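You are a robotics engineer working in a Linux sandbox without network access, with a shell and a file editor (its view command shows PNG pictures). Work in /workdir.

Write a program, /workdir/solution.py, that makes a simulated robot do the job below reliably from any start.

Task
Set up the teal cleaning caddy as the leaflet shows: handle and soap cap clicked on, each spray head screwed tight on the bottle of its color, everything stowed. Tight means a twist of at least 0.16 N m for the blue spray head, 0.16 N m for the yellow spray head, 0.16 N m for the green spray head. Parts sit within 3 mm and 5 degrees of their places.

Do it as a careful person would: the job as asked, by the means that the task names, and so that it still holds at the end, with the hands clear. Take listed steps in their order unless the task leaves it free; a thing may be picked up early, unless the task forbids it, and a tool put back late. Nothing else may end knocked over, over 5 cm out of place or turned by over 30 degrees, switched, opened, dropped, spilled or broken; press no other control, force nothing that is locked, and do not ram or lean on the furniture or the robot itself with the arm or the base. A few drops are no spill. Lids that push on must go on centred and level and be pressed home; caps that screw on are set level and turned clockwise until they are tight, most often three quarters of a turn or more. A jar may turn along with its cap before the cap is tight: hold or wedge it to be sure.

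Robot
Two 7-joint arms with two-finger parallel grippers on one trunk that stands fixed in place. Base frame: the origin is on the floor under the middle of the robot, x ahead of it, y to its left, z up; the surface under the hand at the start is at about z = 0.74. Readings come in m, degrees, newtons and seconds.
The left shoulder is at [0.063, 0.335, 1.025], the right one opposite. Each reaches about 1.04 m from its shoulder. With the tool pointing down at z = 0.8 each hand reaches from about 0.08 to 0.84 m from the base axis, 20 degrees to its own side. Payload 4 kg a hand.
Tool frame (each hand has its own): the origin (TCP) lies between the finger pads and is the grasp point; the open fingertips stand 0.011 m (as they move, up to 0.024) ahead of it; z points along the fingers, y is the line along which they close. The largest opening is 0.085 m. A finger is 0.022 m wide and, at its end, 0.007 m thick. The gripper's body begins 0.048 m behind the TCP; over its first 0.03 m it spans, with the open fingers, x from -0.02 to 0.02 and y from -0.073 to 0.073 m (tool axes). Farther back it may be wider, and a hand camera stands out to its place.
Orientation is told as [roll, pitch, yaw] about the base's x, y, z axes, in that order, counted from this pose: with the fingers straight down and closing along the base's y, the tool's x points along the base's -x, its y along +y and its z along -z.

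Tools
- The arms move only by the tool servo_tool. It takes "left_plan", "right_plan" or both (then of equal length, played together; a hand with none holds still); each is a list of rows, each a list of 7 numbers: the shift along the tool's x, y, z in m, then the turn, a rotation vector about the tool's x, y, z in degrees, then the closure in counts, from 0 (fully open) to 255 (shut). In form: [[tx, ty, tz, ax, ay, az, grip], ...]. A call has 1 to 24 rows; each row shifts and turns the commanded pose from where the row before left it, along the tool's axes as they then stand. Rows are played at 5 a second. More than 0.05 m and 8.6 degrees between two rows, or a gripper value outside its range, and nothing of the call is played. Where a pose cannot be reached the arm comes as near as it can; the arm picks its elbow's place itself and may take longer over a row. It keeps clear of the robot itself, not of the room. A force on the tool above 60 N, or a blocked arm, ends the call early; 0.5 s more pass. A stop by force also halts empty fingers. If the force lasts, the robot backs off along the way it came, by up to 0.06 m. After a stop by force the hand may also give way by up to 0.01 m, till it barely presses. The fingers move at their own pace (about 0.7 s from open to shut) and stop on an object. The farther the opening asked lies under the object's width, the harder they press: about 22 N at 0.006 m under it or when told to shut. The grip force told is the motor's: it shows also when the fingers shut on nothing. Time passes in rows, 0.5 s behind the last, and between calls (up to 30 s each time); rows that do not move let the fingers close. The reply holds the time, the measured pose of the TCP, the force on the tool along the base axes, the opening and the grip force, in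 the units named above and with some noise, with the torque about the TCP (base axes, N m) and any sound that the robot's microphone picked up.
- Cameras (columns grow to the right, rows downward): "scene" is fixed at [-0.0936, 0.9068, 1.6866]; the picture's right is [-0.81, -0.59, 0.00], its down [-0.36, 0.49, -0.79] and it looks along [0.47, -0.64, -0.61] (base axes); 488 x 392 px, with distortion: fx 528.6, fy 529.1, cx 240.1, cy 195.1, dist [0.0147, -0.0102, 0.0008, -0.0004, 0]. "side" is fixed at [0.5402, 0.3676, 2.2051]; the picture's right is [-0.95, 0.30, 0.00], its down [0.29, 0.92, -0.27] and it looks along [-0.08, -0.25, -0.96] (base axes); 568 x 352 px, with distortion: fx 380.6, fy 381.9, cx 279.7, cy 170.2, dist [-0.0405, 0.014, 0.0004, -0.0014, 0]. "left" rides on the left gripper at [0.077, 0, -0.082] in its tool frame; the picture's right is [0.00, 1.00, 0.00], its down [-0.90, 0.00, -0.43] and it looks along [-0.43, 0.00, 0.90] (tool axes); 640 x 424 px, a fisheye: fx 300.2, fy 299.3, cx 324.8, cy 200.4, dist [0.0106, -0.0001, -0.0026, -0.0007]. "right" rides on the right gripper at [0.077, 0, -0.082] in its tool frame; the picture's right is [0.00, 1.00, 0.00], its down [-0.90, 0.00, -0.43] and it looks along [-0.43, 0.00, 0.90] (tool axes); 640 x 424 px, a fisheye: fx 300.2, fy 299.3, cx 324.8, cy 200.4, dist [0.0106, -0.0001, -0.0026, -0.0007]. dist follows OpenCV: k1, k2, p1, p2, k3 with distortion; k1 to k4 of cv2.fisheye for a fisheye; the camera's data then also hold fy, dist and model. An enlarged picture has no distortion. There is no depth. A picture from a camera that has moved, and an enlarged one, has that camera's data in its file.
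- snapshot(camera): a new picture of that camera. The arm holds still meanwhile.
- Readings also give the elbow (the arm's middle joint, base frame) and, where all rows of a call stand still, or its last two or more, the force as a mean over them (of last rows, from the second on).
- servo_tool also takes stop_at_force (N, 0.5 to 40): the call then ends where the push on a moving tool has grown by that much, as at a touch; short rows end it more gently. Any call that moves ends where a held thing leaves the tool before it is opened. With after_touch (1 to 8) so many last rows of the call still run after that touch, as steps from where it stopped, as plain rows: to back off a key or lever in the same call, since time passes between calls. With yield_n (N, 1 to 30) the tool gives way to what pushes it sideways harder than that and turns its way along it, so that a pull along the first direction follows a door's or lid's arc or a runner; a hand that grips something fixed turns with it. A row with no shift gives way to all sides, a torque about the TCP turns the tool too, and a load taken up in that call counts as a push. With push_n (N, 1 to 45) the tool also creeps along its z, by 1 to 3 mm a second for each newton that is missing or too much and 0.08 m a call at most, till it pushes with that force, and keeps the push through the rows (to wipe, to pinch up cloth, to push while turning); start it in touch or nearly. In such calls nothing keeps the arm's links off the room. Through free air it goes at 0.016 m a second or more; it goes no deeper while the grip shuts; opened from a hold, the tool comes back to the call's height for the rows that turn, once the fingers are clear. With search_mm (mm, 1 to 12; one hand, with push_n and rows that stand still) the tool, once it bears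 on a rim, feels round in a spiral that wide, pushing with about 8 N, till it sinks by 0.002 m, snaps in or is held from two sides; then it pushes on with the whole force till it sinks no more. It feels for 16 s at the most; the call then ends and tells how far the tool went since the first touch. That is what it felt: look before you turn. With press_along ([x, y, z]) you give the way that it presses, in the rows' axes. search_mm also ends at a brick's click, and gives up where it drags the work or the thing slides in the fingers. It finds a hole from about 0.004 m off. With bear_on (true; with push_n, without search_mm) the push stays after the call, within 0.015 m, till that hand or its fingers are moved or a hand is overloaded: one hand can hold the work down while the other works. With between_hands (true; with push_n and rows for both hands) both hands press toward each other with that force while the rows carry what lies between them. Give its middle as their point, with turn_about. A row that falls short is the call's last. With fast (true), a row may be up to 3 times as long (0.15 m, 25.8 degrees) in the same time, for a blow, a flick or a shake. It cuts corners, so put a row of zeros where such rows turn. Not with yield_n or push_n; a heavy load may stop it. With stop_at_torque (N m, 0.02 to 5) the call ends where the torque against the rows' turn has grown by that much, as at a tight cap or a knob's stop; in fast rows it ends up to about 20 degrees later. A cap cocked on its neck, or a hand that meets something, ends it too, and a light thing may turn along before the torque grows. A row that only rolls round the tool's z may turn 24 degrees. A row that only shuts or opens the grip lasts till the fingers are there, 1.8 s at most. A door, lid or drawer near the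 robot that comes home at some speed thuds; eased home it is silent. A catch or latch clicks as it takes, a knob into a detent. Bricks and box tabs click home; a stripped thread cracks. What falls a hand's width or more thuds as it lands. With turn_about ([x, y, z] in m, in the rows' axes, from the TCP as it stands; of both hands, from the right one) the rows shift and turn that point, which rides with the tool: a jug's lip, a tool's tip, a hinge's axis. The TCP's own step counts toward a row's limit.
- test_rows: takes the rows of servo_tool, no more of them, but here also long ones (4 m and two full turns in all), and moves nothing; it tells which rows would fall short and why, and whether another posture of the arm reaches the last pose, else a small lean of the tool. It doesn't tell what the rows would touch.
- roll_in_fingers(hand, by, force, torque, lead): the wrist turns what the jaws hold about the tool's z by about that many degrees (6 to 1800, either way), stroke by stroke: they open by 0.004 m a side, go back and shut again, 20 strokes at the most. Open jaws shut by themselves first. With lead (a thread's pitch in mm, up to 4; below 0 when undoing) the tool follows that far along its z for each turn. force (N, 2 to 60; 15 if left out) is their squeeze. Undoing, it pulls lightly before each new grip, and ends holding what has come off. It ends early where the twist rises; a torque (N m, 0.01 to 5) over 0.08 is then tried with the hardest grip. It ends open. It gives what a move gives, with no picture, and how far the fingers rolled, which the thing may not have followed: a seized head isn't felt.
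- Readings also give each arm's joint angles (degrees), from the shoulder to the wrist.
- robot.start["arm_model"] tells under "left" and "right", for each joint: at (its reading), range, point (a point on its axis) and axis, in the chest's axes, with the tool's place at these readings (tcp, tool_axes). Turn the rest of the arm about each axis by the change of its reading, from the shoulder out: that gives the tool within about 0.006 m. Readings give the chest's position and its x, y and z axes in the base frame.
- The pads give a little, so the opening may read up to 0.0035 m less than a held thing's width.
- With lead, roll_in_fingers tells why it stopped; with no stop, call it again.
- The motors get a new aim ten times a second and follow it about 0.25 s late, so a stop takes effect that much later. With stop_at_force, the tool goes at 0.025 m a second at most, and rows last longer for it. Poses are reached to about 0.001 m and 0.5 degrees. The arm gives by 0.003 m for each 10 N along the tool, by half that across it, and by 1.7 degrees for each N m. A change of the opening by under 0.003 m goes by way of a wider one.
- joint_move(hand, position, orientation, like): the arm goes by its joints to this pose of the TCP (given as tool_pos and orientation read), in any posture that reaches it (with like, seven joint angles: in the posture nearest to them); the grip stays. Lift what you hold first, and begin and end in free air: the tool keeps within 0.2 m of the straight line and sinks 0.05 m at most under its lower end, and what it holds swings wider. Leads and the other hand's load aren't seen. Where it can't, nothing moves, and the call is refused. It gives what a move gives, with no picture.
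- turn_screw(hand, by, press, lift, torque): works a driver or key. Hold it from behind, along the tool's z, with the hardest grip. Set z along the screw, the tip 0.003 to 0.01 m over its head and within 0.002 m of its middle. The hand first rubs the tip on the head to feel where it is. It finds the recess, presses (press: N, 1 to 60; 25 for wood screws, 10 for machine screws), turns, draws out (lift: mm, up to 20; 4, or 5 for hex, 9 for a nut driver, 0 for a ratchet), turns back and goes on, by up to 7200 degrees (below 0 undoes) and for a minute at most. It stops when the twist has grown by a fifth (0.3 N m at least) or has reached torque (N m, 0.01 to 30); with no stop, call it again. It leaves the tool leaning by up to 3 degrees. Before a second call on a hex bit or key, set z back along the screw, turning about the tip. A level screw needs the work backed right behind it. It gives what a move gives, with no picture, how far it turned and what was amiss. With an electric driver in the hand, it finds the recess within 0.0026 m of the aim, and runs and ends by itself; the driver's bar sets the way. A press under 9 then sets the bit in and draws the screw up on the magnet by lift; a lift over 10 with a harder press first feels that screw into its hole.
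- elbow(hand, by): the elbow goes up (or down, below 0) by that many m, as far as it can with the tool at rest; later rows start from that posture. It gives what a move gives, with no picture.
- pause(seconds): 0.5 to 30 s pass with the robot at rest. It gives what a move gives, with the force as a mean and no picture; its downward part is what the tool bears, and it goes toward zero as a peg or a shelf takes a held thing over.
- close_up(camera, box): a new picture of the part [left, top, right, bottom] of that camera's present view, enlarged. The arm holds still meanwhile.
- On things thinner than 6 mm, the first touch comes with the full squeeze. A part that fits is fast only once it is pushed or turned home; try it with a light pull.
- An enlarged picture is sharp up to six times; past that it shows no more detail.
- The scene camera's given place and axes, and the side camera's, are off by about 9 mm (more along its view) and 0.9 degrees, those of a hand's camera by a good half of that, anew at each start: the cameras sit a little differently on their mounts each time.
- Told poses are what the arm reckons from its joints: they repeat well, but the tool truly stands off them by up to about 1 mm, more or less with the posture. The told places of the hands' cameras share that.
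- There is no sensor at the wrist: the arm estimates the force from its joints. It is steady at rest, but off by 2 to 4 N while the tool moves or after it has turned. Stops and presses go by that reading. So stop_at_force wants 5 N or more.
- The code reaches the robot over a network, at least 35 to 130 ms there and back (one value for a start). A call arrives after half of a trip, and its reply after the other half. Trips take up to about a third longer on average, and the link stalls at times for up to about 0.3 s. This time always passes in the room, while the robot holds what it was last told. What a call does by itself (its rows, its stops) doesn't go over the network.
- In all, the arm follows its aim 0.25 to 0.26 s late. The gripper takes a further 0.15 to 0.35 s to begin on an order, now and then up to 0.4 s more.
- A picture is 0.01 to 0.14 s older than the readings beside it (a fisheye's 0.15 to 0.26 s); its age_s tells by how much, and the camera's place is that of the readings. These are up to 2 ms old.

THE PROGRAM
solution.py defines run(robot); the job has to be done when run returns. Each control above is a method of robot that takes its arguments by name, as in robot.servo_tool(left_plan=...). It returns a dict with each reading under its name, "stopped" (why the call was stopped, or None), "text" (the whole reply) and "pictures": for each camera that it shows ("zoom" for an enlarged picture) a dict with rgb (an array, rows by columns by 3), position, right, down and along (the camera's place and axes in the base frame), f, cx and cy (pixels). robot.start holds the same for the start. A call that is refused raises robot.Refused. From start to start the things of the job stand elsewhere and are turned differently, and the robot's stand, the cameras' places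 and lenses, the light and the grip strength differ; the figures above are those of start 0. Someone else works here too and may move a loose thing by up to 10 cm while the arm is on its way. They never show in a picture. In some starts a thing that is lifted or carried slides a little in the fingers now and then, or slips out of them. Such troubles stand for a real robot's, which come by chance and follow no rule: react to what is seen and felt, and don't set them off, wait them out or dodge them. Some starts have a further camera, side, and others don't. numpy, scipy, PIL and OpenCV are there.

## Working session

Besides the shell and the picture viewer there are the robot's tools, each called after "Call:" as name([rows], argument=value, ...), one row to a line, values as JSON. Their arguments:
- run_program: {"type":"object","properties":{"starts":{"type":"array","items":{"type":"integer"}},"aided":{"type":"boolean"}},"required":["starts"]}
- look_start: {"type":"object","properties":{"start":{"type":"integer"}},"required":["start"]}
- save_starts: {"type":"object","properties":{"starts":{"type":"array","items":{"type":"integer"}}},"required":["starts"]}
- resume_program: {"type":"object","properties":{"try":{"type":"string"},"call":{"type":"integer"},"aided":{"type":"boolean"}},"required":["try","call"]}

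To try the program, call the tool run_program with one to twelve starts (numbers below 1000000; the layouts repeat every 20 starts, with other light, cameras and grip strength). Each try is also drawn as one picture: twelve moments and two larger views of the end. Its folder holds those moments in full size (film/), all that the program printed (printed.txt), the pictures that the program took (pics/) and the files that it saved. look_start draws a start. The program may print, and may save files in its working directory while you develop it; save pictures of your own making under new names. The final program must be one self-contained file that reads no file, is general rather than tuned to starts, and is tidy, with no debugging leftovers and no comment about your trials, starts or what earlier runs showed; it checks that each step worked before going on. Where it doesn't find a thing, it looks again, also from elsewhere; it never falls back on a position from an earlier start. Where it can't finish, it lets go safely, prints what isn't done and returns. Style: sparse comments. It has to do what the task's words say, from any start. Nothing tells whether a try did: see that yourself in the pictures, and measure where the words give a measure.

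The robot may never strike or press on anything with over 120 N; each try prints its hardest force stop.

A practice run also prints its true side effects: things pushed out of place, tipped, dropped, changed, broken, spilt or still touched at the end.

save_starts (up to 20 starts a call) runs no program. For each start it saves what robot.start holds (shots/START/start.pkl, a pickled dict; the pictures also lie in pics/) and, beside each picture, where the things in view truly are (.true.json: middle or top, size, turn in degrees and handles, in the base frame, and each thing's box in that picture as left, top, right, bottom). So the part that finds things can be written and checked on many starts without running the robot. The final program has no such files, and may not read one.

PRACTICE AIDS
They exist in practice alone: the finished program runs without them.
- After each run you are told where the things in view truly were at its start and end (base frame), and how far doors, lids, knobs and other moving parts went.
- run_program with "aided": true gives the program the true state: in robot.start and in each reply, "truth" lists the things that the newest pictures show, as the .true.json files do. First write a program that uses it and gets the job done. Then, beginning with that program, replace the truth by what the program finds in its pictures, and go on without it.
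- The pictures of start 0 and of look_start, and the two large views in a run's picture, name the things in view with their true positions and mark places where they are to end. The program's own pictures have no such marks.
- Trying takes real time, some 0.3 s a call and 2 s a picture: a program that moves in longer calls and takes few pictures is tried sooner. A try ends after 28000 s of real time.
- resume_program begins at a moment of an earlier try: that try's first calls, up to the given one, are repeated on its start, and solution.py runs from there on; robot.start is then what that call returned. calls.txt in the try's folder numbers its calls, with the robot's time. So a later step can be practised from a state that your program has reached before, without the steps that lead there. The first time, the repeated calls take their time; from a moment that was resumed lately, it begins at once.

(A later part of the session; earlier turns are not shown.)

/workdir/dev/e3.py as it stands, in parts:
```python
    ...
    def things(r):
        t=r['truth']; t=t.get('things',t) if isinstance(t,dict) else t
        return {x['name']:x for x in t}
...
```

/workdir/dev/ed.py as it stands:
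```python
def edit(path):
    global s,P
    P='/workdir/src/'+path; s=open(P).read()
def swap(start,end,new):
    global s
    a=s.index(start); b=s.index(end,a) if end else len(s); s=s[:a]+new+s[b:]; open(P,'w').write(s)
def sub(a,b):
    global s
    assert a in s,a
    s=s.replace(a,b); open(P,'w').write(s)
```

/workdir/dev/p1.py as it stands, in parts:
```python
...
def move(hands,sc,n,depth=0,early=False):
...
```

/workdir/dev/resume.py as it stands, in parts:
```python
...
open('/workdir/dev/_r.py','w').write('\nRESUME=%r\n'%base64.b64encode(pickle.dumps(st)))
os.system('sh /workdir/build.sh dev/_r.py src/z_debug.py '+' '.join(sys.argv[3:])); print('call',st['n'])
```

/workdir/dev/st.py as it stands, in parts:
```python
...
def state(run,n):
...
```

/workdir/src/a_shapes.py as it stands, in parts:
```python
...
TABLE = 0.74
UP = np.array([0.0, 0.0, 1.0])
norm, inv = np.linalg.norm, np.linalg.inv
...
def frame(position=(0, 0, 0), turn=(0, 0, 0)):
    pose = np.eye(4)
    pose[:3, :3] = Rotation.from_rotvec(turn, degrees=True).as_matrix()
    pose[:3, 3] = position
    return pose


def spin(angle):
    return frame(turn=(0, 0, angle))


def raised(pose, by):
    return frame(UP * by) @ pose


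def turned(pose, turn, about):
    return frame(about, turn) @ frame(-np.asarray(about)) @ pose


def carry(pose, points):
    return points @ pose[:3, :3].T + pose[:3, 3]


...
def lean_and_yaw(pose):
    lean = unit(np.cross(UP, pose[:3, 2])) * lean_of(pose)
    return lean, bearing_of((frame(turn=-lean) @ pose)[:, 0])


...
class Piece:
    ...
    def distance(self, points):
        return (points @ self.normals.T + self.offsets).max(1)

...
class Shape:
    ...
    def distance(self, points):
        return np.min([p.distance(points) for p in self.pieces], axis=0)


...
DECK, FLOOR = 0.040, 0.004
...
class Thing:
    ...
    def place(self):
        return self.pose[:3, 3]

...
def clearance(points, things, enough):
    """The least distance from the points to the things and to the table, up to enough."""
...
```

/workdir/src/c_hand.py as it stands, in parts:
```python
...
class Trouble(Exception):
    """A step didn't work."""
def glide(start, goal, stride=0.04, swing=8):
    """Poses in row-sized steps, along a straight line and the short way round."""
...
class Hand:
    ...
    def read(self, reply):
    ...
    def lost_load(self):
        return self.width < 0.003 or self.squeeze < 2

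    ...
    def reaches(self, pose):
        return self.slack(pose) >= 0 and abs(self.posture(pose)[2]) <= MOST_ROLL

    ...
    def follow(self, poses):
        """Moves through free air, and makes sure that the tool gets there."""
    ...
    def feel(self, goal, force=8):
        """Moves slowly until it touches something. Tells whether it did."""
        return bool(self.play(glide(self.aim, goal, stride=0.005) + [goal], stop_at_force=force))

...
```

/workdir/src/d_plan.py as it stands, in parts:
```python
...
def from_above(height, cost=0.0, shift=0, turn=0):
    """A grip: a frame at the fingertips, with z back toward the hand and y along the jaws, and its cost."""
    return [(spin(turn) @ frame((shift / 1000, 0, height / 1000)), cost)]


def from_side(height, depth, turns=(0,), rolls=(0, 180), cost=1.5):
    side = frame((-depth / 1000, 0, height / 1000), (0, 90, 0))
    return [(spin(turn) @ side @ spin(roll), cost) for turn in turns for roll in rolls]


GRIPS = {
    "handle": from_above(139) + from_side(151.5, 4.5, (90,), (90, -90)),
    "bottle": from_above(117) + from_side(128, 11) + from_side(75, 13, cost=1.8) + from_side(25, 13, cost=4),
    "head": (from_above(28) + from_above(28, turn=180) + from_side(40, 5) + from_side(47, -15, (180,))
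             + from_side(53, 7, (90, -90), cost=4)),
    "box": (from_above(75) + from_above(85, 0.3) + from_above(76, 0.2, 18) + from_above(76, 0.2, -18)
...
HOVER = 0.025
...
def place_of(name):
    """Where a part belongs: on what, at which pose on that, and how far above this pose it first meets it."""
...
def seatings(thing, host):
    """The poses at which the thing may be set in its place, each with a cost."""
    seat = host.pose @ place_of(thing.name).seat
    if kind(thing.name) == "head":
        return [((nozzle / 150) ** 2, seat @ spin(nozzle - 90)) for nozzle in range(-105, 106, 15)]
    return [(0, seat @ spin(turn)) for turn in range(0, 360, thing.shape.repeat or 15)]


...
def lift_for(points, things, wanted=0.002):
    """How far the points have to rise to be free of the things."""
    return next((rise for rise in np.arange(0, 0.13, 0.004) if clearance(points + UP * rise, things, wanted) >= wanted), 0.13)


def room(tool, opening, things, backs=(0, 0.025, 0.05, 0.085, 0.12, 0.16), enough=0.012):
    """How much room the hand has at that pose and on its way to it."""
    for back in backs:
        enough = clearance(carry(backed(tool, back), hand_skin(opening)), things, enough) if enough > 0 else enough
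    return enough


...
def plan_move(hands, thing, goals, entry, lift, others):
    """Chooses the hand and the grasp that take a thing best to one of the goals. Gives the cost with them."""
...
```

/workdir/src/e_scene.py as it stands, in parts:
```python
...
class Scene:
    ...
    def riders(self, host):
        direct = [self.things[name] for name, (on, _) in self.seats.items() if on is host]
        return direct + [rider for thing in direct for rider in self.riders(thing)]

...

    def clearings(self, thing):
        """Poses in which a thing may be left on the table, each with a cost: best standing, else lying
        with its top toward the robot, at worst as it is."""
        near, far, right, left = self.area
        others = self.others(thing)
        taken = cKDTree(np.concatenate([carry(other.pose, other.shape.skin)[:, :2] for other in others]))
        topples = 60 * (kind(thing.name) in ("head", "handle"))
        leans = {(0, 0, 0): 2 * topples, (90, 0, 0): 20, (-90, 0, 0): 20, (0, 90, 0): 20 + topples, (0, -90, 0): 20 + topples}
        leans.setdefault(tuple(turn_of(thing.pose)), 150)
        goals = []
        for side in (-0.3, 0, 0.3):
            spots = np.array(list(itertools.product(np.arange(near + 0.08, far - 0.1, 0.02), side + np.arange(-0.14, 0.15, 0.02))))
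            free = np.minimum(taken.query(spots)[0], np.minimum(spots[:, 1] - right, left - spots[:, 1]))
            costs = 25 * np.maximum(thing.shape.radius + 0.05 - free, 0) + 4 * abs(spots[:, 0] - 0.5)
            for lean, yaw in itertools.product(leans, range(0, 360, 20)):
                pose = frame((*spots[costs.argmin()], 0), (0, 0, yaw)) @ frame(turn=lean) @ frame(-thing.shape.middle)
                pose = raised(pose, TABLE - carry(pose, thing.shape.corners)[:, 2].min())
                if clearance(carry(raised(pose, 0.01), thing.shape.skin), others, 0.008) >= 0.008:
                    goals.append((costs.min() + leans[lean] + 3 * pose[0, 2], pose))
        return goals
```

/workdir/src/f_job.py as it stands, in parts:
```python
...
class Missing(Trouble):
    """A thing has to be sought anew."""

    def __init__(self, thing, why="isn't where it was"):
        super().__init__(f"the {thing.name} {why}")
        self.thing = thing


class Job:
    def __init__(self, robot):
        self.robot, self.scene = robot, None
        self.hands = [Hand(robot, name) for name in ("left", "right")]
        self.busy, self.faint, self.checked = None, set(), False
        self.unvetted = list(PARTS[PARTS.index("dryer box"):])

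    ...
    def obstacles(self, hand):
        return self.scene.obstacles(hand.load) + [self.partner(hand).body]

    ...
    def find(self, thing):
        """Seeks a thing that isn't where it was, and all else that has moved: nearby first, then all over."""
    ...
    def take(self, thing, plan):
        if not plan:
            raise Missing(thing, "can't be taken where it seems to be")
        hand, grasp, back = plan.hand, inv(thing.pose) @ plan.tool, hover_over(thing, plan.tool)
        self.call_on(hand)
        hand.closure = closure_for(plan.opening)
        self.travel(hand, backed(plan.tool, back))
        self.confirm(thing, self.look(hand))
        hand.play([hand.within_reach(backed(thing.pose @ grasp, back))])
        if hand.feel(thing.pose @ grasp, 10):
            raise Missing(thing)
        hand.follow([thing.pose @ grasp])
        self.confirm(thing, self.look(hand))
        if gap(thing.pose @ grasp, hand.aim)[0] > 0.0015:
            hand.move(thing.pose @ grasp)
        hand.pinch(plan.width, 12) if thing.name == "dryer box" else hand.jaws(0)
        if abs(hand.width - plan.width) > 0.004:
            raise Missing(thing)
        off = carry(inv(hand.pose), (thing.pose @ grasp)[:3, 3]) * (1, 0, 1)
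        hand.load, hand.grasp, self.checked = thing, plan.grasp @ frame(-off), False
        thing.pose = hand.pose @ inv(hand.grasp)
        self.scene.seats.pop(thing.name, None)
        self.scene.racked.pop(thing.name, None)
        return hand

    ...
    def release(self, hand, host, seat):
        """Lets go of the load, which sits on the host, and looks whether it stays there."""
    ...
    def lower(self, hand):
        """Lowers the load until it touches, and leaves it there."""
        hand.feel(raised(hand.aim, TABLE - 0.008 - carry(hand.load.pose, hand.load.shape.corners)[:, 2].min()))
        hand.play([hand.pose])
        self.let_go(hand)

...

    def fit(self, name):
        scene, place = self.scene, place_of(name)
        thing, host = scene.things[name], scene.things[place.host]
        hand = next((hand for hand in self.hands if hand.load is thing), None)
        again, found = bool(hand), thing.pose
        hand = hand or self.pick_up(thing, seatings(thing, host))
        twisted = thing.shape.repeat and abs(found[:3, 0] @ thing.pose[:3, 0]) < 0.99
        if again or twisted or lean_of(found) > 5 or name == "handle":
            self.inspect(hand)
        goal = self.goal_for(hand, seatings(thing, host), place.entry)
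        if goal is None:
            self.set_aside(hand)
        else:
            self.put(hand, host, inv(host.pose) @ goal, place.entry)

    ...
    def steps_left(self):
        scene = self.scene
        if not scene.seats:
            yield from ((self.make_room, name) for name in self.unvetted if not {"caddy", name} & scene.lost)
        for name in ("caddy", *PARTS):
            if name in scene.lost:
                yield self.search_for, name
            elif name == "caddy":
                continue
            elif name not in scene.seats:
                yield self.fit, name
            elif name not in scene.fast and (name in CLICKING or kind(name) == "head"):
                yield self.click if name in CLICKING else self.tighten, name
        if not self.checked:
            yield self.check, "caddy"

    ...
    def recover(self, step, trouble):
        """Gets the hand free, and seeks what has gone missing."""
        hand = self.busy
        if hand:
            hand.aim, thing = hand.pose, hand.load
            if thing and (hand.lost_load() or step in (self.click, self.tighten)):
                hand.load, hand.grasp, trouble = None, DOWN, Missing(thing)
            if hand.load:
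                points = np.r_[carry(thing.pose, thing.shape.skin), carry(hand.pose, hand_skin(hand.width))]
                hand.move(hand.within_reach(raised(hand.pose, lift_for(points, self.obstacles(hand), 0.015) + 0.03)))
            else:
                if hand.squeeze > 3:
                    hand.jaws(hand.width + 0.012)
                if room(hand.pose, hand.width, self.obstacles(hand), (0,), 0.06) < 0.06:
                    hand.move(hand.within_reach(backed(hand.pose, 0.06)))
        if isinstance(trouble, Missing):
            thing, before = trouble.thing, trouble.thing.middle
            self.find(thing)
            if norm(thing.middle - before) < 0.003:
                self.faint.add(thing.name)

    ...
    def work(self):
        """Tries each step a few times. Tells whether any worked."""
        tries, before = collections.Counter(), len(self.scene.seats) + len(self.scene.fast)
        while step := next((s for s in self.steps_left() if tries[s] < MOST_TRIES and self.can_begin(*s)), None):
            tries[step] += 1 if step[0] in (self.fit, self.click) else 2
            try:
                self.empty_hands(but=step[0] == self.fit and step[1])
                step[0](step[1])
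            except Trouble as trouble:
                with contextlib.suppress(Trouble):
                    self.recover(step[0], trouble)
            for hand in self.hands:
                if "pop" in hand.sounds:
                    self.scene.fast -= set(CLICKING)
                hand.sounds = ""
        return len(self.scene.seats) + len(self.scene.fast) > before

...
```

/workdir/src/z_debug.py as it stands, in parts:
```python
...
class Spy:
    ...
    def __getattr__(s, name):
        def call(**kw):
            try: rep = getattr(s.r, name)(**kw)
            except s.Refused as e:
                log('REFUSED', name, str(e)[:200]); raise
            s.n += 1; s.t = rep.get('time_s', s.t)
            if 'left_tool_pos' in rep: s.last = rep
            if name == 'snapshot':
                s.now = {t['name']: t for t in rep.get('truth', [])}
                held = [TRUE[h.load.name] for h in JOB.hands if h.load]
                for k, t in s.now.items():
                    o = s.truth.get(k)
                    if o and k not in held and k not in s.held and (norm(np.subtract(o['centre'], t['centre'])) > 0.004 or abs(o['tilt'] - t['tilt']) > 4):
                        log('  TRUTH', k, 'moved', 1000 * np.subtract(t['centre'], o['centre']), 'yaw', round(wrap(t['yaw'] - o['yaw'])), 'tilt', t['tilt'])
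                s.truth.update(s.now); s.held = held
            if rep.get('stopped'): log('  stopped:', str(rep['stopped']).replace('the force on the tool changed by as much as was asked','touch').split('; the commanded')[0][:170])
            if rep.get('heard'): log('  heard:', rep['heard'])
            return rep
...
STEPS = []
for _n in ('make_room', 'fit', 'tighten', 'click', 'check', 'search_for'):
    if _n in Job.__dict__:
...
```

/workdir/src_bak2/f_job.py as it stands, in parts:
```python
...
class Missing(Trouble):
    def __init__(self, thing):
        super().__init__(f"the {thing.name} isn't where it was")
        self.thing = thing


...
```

View /workdir/dev/t.png

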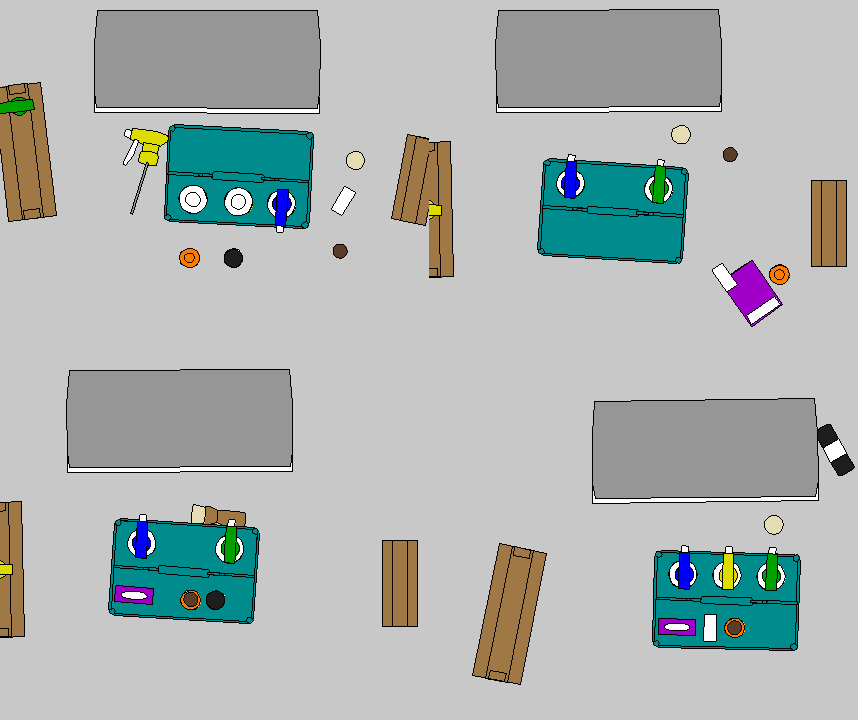

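```bash
cd /workdir && python3 - <<'E'
import sys; sys.path.insert(0,'dev')
from ed import *
edit('d_plan.py')
sub('''    "handle": from_above(139) + from_side''','''    "handle": from_above(139) + from_above(139, 1, 36) + from_above(139, 1, -36) + from_side''')
sub('''             + from_side(53, 7, (90, -90), cost=4)),''','''             + from_side(53, 7, (90, -90), cost=4) + from_side(9, 9, (90, -90), cost=4)),''')
edit('e_scene.py')
sub('''    def clearings(self, thing):''','''    def righted(self, thing):
        """For a part that leans in its well, or sits on one that does: its pose when turned upright there."""
        host = place_of(thing.name).host
        well = (self.things["caddy"].pose @ place_of(thing.name if host == "caddy" else host).seat)[:3, 3]
        if 5 < thing.tilt < 35:
            hinge = thing.place + thing.pose[:3, 2] * (TABLE + DECK - thing.place[2]) / thing.pose[2, 2]
            if norm((hinge - well)[:2]) < 0.009:
                return turned(thing.pose, -lean_and_yaw(thing.pose)[0], hinge)
        return None

    def retreats(self, thing):
        """The shifts that take the caddy away from a thing close beside it, the best first."""
        caddy, (near, far, right, left) = self.things["caddy"], self.area
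        cargo = [caddy, *self.riders(caddy)]
        points = np.concatenate([carry(part.pose, part.shape.skin) for part in cargo])
        points, rest = points + 0.02 * UP * (points[:, 2:] < TABLE + 0.02), self.obstacles(*cargo)

        def apart(shift):
            return min(caddy.shape.distance(carry(inv(caddy.pose), carry(thing.pose, thing.shape.skin) - shift)).min(), 0.06)

        beside = (abs(carry(inv(caddy.pose), thing.middle)) > caddy.shape.corners.max(0))[:2].any()
        shifts, now = [], clearance(points, rest, 0.006)
        for way in range(0, 360, 20) if beside and apart(0) < 0.045 else ():
            for length in np.arange(0.01, 0.1, 0.01):
                shift = length * spin(way)[:3, 0]
                free, (x, y, _) = clearance(points + shift, rest, 0.02), (points + shift).T
                if free < min(0.006, now + length / 5) or not (near < x.min() < x.max() < far and right < y.min() < y.max() < left):
                    break
                if apart(shift) > apart(0) + 0.012:
                    shifts.append((apart(shift) + free - length / 10, shift))
        return [shift for _, shift in sorted(shifts, key=lambda option: -option[0])]

    def clearings(self, thing):''')
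edit('f_job.py')
sub('''        self.busy, self.faint, self.checked = None, set(), False
''','''        self.busy, self.faint, self.hemmed, self.checked = None, set(), set(), False
''')
sub('''        if not plan:
            raise Missing(thing, "can't be taken where it seems to be")
''','''        if not plan:
            self.hemmed.add(thing.name)
            raise Trouble(f"the {thing.name} is hemmed in")
''')
sub('''        if hand.feel(thing.pose @ grasp, 10):
''','''        if hand.feel(thing.pose @ grasp, 10):
            self.hemmed.add(thing.name)
''')
sub('''    def __init__(self, thing, why="isn't where it was"):
        super().__init__(f"the {thing.name} {why}")''','''    def __init__(self, thing):
        super().__init__(f"the {thing.name} isn't where it was")''')
sub('''    def fit(self, name):''','''    def unhem(self, name):
        """Carries the caddy a little way from a part that lies against it, and looks at the part anew."""
        scene = self.scene
        thing, caddy, handle = (scene.things[key] for key in (name, "caddy", "handle"))
        self.hemmed.remove(name)
        shifts = scene.retreats(thing) if "handle" in scene.fast & set(scene.seats) else []
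        plan = shifts and plan_move(self.hands, handle, [(0, handle.pose)], 0, 0, scene.obstacles(handle))[1]
        shifts = [frame(shift) for shift in shifts if plan and plan.hand.reaches(frame(shift + 0.01 * UP) @ plan.tool)]
        if shifts:
            seat, hand = scene.seats["handle"][1], self.take(handle, plan)
            start, end = hand.aim, shifts[0] @ hand.aim
            for pose in (raised(start, 0.006), raised(end, 0.006), end):
                hand.move(pose, 0.006)
            scene.shift(caddy, shifts[0] @ caddy.pose)
            self.release(hand, caddy, seat)
        self.find(thing)

    def straighten(self, name):
        """Stands a part up that leans in its well, where it would jam if it were lifted."""
        thing = self.scene.things[name]
        upright = self.scene.righted(thing)
        hand = self.take(thing, plan_move(self.hands, thing, [(0, upright)], 0, 0, self.scene.obstacles(thing))[1])
        hand.follow(glide(hand.aim, self.scene.righted(thing) @ hand.grasp, stride=0.004))
        self.lower(hand)
        self.find(thing)

    def fit(self, name):''')
sub('''            elif name not in scene.seats:
                yield self.fit, name
''','''            elif name in self.hemmed:
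                yield self.unhem, name
            elif name not in scene.seats:
                held = any(hand.load is scene.things[name] for hand in self.hands)
                yield self.fit if held or scene.righted(scene.things[name]) is None else self.straighten, name
''')
sub('(hand.lost_load() or step in (self.click, self.tighten))','(hand.lost_load() or step not in (self.fit, self.make_room))')
sub('tries[step] += 1 if step[0] in (self.fit, self.click) else 2','tries[step] += {self.fit: 1, self.search_for: 4, self.unhem: 3}.get(step[0], 2)')
edit('z_debug.py')
sub("('make_room', 'fit',","('make_room', 'unhem', 'straighten', 'fit',")
sub("            s.n += 1; s.t = rep.get('time_s', s.t)\n","            s.n += 1; s.t = rep.get('time_s', s.t)\n            if s.t - s.start.get('time_s', 0) > globals().get('CAP', 1700): raise TimeoutError('dev time cap')\n")
E
cd dev; export OMP_NUM_THREADS=1 OPENBLAS_NUM_THREADS=1; cat > q12.py <<'E'
from st import *
ims=[]
for run,n,name in(('030_90',282,'yellow head'),('030_91',826,'brush')):
    job=state(run,n); sc=job.scene; t=sc.things[name]; H=sc.things['handle']; c=sc.things['caddy']
    t0=time.time(); R=sc.retreats(t); print(R[:3],time.time()-t0)
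    cost,p=plan_move(job.hands,H,[(0,H.pose)],0,0,sc.obstacles(H)); print(cost,p.hand.name,p.grasp[:3,3],p.opening,room(p.tool,p.opening,sc.obstacles(H)))
    pl=place_of(name)
    for k in range(2):
        o=sc.obstacles(t); lift=max(.02,lift_for(carry(t.pose,t.shape.skin),o)+.008)
        print(lift,plan_move(job.hands,t,seatings(t,sc.things[pl.host]),pl.entry,lift,o)[0],plan_move(job.hands,t,sc.clearings(t),HOVER,lift,o)[0])
        if not k: sc.shift(c,frame(R[0])@c.pose)
job=state('030_90',612); sc=job.scene; t=sc.things['green head']; U=sc.righted(t); print(U, sc.things['green bottle'].place)
cost,p=plan_move(job.hands,t,[(0,U)],0,0,sc.obstacles(t)); print(cost,p.hand.name,p.width)
job=state('030_87',560); sc=job.scene; H=sc.things['handle']
cost,p=plan_move(job.hands,H,[(0,H.pose)],0,0,sc.obstacles(H)); print(cost,p.hand.name,p.grasp[:3,3],p.opening,room(p.tool,p.opening,sc.obstacles(H)))
E
python3 q12.py; cat p4.py
```

```text
('fit', 'yellow head') 282
[array([-0.038, -0.032,  0.   ]), array([ 0.005, -0.03 ,  0.   ]), array([-0.015, -0.026,  0.   ])] 0.6827223300933838
0.7895615246395262 right [-0.     0.     0.163] 0.026000000000000002 0.011240417126797242
0.07200000000000001 inf inf
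0.02 inf 23.217472685142077
('fit', 'brush') 826
[array([-0.06,  0.  ,  0.  ]), array([-0.066,  0.024,  0.   ]), array([-0.07,  0.  ,  0.  ])] 1.0429785251617432
0.6716728471170069 left [-0.     0.     0.163] 0.044 0.012
0.064 inf inf
0.02 3.1880214821146073 3.2694650790892195
('fit', 'green head') 612
[[ 0.981  0.194  0.     0.579]
 [-0.194  0.981 -0.     0.091]
 [-0.     0.     1.     0.87 ]
 [ 0.     0.     0.     1.   ]] [0.578 0.09  0.744]
0.8561706034755725 left 0.019400000000000004
('fit', 'bag roll') 585
1.8892115192303311 left [-0.038  0.     0.164] 0.044000000000000004 0.010868719942118472
"""p4.py seed count kinds: planning for lying things"""
from p1 import *
rng=np.random.default_rng(int(sys.argv[1]))
def lying(t,sc):
    for k in range(500):
        lean=[(90,0,0),(-90,0,0),(0,90,0)][rng.integers(2 if kind(t.name) in('head','handle') else 3)]
        f=rng.uniform(-.1,.9); spot=t.place[:2]*(1-f)+sc.things['caddy'].place[:2]*f+rng.normal(size=2)*.06
        P=frame((*spot,0),(0,0,rng.uniform(0,360)))@frame(turn=lean)@frame(-t.shape.middle); P=raised(P,TABLE-carry(P,t.shape.corners)[:,2].min())
        near,far,right,left=sc.area
        if near+.02<spot[0]<far-.02 and right+.02<spot[1]<left-.02 and clearance(carry(raised(P,.003),t.shape.skin),sc.others(t),.002)>=.002: return likeliest(Thing(t.name,P))
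for i in range(int(sys.argv[2])):
    s=int(rng.integers(20)); hands,sc=setup(s); T=sc.things
    n=rng.choice([p for p in PARTS if not sys.argv[3:] or kind(p) in sys.argv[3:]])
    for m in PARTS[:PARTS.index(n)]: seated(T[m],T[place_of(m).host])
    t=T[n]; P=lying(t,sc); t0=time.time()
    if P is None: continue
    t.pose=P
    free=clearance(carry(raised(t.pose,.05),t.shape.skin)-UP*.0,[],1); near=min((o.shape.distance(carry(inv(o.pose),carry(t.pose,t.shape.skin))).min(),o.name) for o in sc.others(t))
    head='%2d %-13s %s top%4.0f near %s %.0f:'%(s,n,np.round(t.middle[:2],2),wrap(bearing_of(t.pose[:,2])),near[1],1000*near[0])
    print(head,move(hands,sc,n)[0],'%.0fs'%(time.time()-t0),flush=True)
```

```bash
cd /workdir && python3 - <<'E'
import sys; sys.path.insert(0,'dev')
from ed import *
edit('f_job.py')
sub('''        hand = self.take(thing, plan_move(self.hands, thing, [(0, upright)], 0, 0, self.scene.obstacles(thing))[1])
        hand.follow(glide(hand.aim, self.scene.righted(thing) @ hand.grasp, stride=0.004))
''','''        motion = upright @ inv(thing.pose)
        hand = self.take(thing, plan_move(self.hands, thing, [(0, upright)], 0, 0, self.scene.obstacles(thing))[1])
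        hand.move(motion @ hand.aim, 0.004)
''')
s=open('dev/p4.py').read()
s=s.replace("    print(head,move(hands,sc,n)[0],","""    w=move(hands,sc,n)[0]
    if w=='**NOPLAN' and n!='handle' and (R:=sc.retreats(t)): sc.shift(T['caddy'],frame(R[0])@T['caddy'].pose); w='SHIFT '+move(hands,sc,n)[0]
    print(head,w,""")
open('dev/p4.py','w').write(s)
E
cd dev; export OMP_NUM_THREADS=1 OPENBLAS_NUM_THREADS=1; (timeout 560 python3 p4.py 11 24 head > /tmp/a.txt 2>&1 & timeout 560 python3 p4.py 12 40 bottle box eraser soap roll brush cap > /tmp/b.txt 2>&1; wait); cut -c1-190 /tmp/a.txt; echo; grep -E "NO|LOOP|SHIFT|Err|/[0-9]{3}|/[3-9][0-9]" /tmp/b.txt | cut -c1-220; wc -l /tmp/b.txt
```

```text
 2 blue head     [0.41 0.34] top 134 near stand 4: l24.6 r12 p8>8 w80 l20 NOROUTE ASIDE[0.72 0.4 ] t90 l7.0 r12 p40>50 w80 l20 h0.96/10 10s
17 yellow head   [0.5  0.19] top-143 near stand 7: l23.5 r5 p16>16 w59 l20 NOROUTE ASIDE[0.72 0.3 ] t90 l10.0 r12 p8>82 w80 l20 h0.96/11 23s
19 green head    [0.54 0.21] top 136 near stand 22: l10.1 r9 p8>82 w80 l20 h0.93/9 3s
15 yellow head   [0.61 0.26] top  56 near stand 2: l23.0 r12 p8>8 w58 l20 h0.83/7 ASIDE[0.34 0.24] t90 r8.0 r11 p56>34 w80 l20 h0.98/7 12s
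 0 yellow head   [0.63 0.23] top -58 near leaflet 7: l8.8 r12 p24>66 w59 l20 h0.89/8 1s
15 blue head     [0.47 0.46] top  34 near stand 11: l7.2 r12 p32>58 w80 l20 h0.94/8 2s
 0 blue head     [0.61 0.18] top  23 near leaflet 7: l8.8 r12 p8>82 w80 l20 h0.96/8 3s
 6 green head    [0.68 0.25] top  -4 near leaflet 7: l11.2 r3 p8>82 w58 l20 h0.97/10 2s
 9 green head    [0.56 0.12] top-177 near leaflet 22: r7.5 r8 p40>50 w80 l20 h0.96/8 4s
 8 blue head     [0.53 0.27] top  67 near stand 33: l7.5 r5 p48>42 w80 l20 h0.90/9 2s
 5 yellow head   [0.63 0.22] top -11 near leaflet 7: **NOPLAN 4s
 7 green head    [0.63 0.34] top -30 near stand 5: l11.8 r1 p24>66 w59 l20 h0.98/10 2s
13 blue head     [0.55 0.23] top  30 near stand 17: l8.8 r11 p24>66 w59 l20 h0.89/7 2s
10 blue head     [0.61 0.22] top  58 near caddy 9: l8.2 r8 p16>74 w80 l20 h0.90/9 3s
 6 green head    [0.59 0.22] top 136 near leaflet 15: l9.2 r6 p16>74 w80 l20 h0.96/11 3s
 6 yellow head   [0.62 0.19] top  24 near leaflet 2: l23.9 r11 p24>24 w59 l20 h0.84/12 ASIDE[0.43 0.26] t90 l6.9 r12 p40>50 w80 l20 h0.97/9 12s
16 yellow head   [0.76 0.35] top-142 near stand 6: l7.4 r11 p32>58 w80 l20 h0.93/7 3s
 1 green head    [0.73 0.22] top  -1 near leaflet 2: l23.2 r12 p0>0 w58 l20 h0.87/8 ASIDE[0.46 0.2 ] t90 l6.9 r12 p40>50 w80 l20 h0.93/10 10s
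 5 green head    [0.69 0.25] top 167 near leaflet 4: l8.5 r8 p16>74 w59 l20 NOROUTE 2s
13 blue head     [0.67 0.18] top  11 near caddy 11: l12.6 r5 p0>90 w80 l20 h0.89/8 1s
 3 green head    [0.67 0.26] top  99 near stand -1: l9.2 r12 p0>90 w58 l20 h0.93/10 2s
17 blue head     [0.53 0.12] top-109 near stand 11: l10.4 r9 p8>98 w58 l20 h0.90/7 3s
15 yellow head   [0.54 0.22] top 177 near caddy 25: **NOPLAN 15s
 8 green head    [0.83 0.37] top  93 near stand 7: **NOPLAN 3s

 6 yellow bottle [0.67 0.27] top 105 near leaflet 0: l19.3 r12 p8>8 w53 l20 NOROUTE ASIDE[0.5  0.44] t90 l6.4 r4 p44>56 w27 l20 h1.04/13 22s
10 brush         [ 0.62 -0.2 ] top  70 near caddy 21: r7.0 r11 p0>90 w34 l20 h0.92/306 ASIDE[ 0.5  -0.44] t0 r2.6 r12 p24>24 w34 l20 h0.96/10 26s
12 soap cap      [0.66 0.09] top-137 near leaflet 1: **NOPLAN 21s
18 yellow bottle [0.94 0.32] top  -1 near stand 126: l24.7 r12 p32>32 w53 l20 h0.96/7 ASIDE[0.51 0.45] t90 l7.0 r3 p37>56 w27 l20 NOROUTE 17s
40 /tmp/b.txt
```

```bash
cd /workdir; ls; ls src dev; cat build.sh; wc -l src/*.py
```

```text
__pycache__
build.sh
dev
pics
runs
shots
solution.py
src
src_bak1
src_bak2
src_bak3
start0
dev:
_r.py
cal.pkl
e1.py
e2.py
e3.py
e4.py
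ed.py
f1.py
f2.py
f3.py
f66.png
f67.png
f69.png
f72.png
fing.py
geo.py
geo2.pkl
geo5.pkl
geo5.py
last.sh
lay.py
lg.sh
lib0.py
lib1.py
m_right.png
m_scene.png
mont.py
off.py
p1.py
p2.py
p3.py
p4.py
pk.py
prof.py
prof2.py
q1.py
q10.py
q11.py
q12.py
q2.py
q3.py
q4.py
q5.pkl
q5.py
q6.py
q7.py
q8.py
q9.py
rect.py
resume.py
rv.py
s1.py
s2.py
sheet.py
st.py
t.png
t1.py
t10.py
t11.py
t12.py
t13.py
t14.py
t15.py
t16.py
t17.py
t2.py
t3.py
t4.py
t5.py
t6.py
t7.py
t8.py
t9.py
tones.pkl
undef.py
v2.py
x1.py
x2.py
x3.py
x4.py

src:
a_shapes.py
b_vision.py
c_hand.py
d_plan.py
e_scene.py
f_job.py
z_debug.py
#!/bin/sh
# build.sh [extra files]: solution.py = src/[a-x]_*.py + extras
cd /workdir; cat src/[a-x]_*.py "$@" > solution.py; python3 -m py_compile solution.py && wc -l solution.py
   329 src/a_shapes.py
   496 src/b_vision.py
   189 src/c_hand.py
   256 src/d_plan.py
   217 src/e_scene.py
   495 src/f_job.py
   122 src/z_debug.py
  2104 total
```

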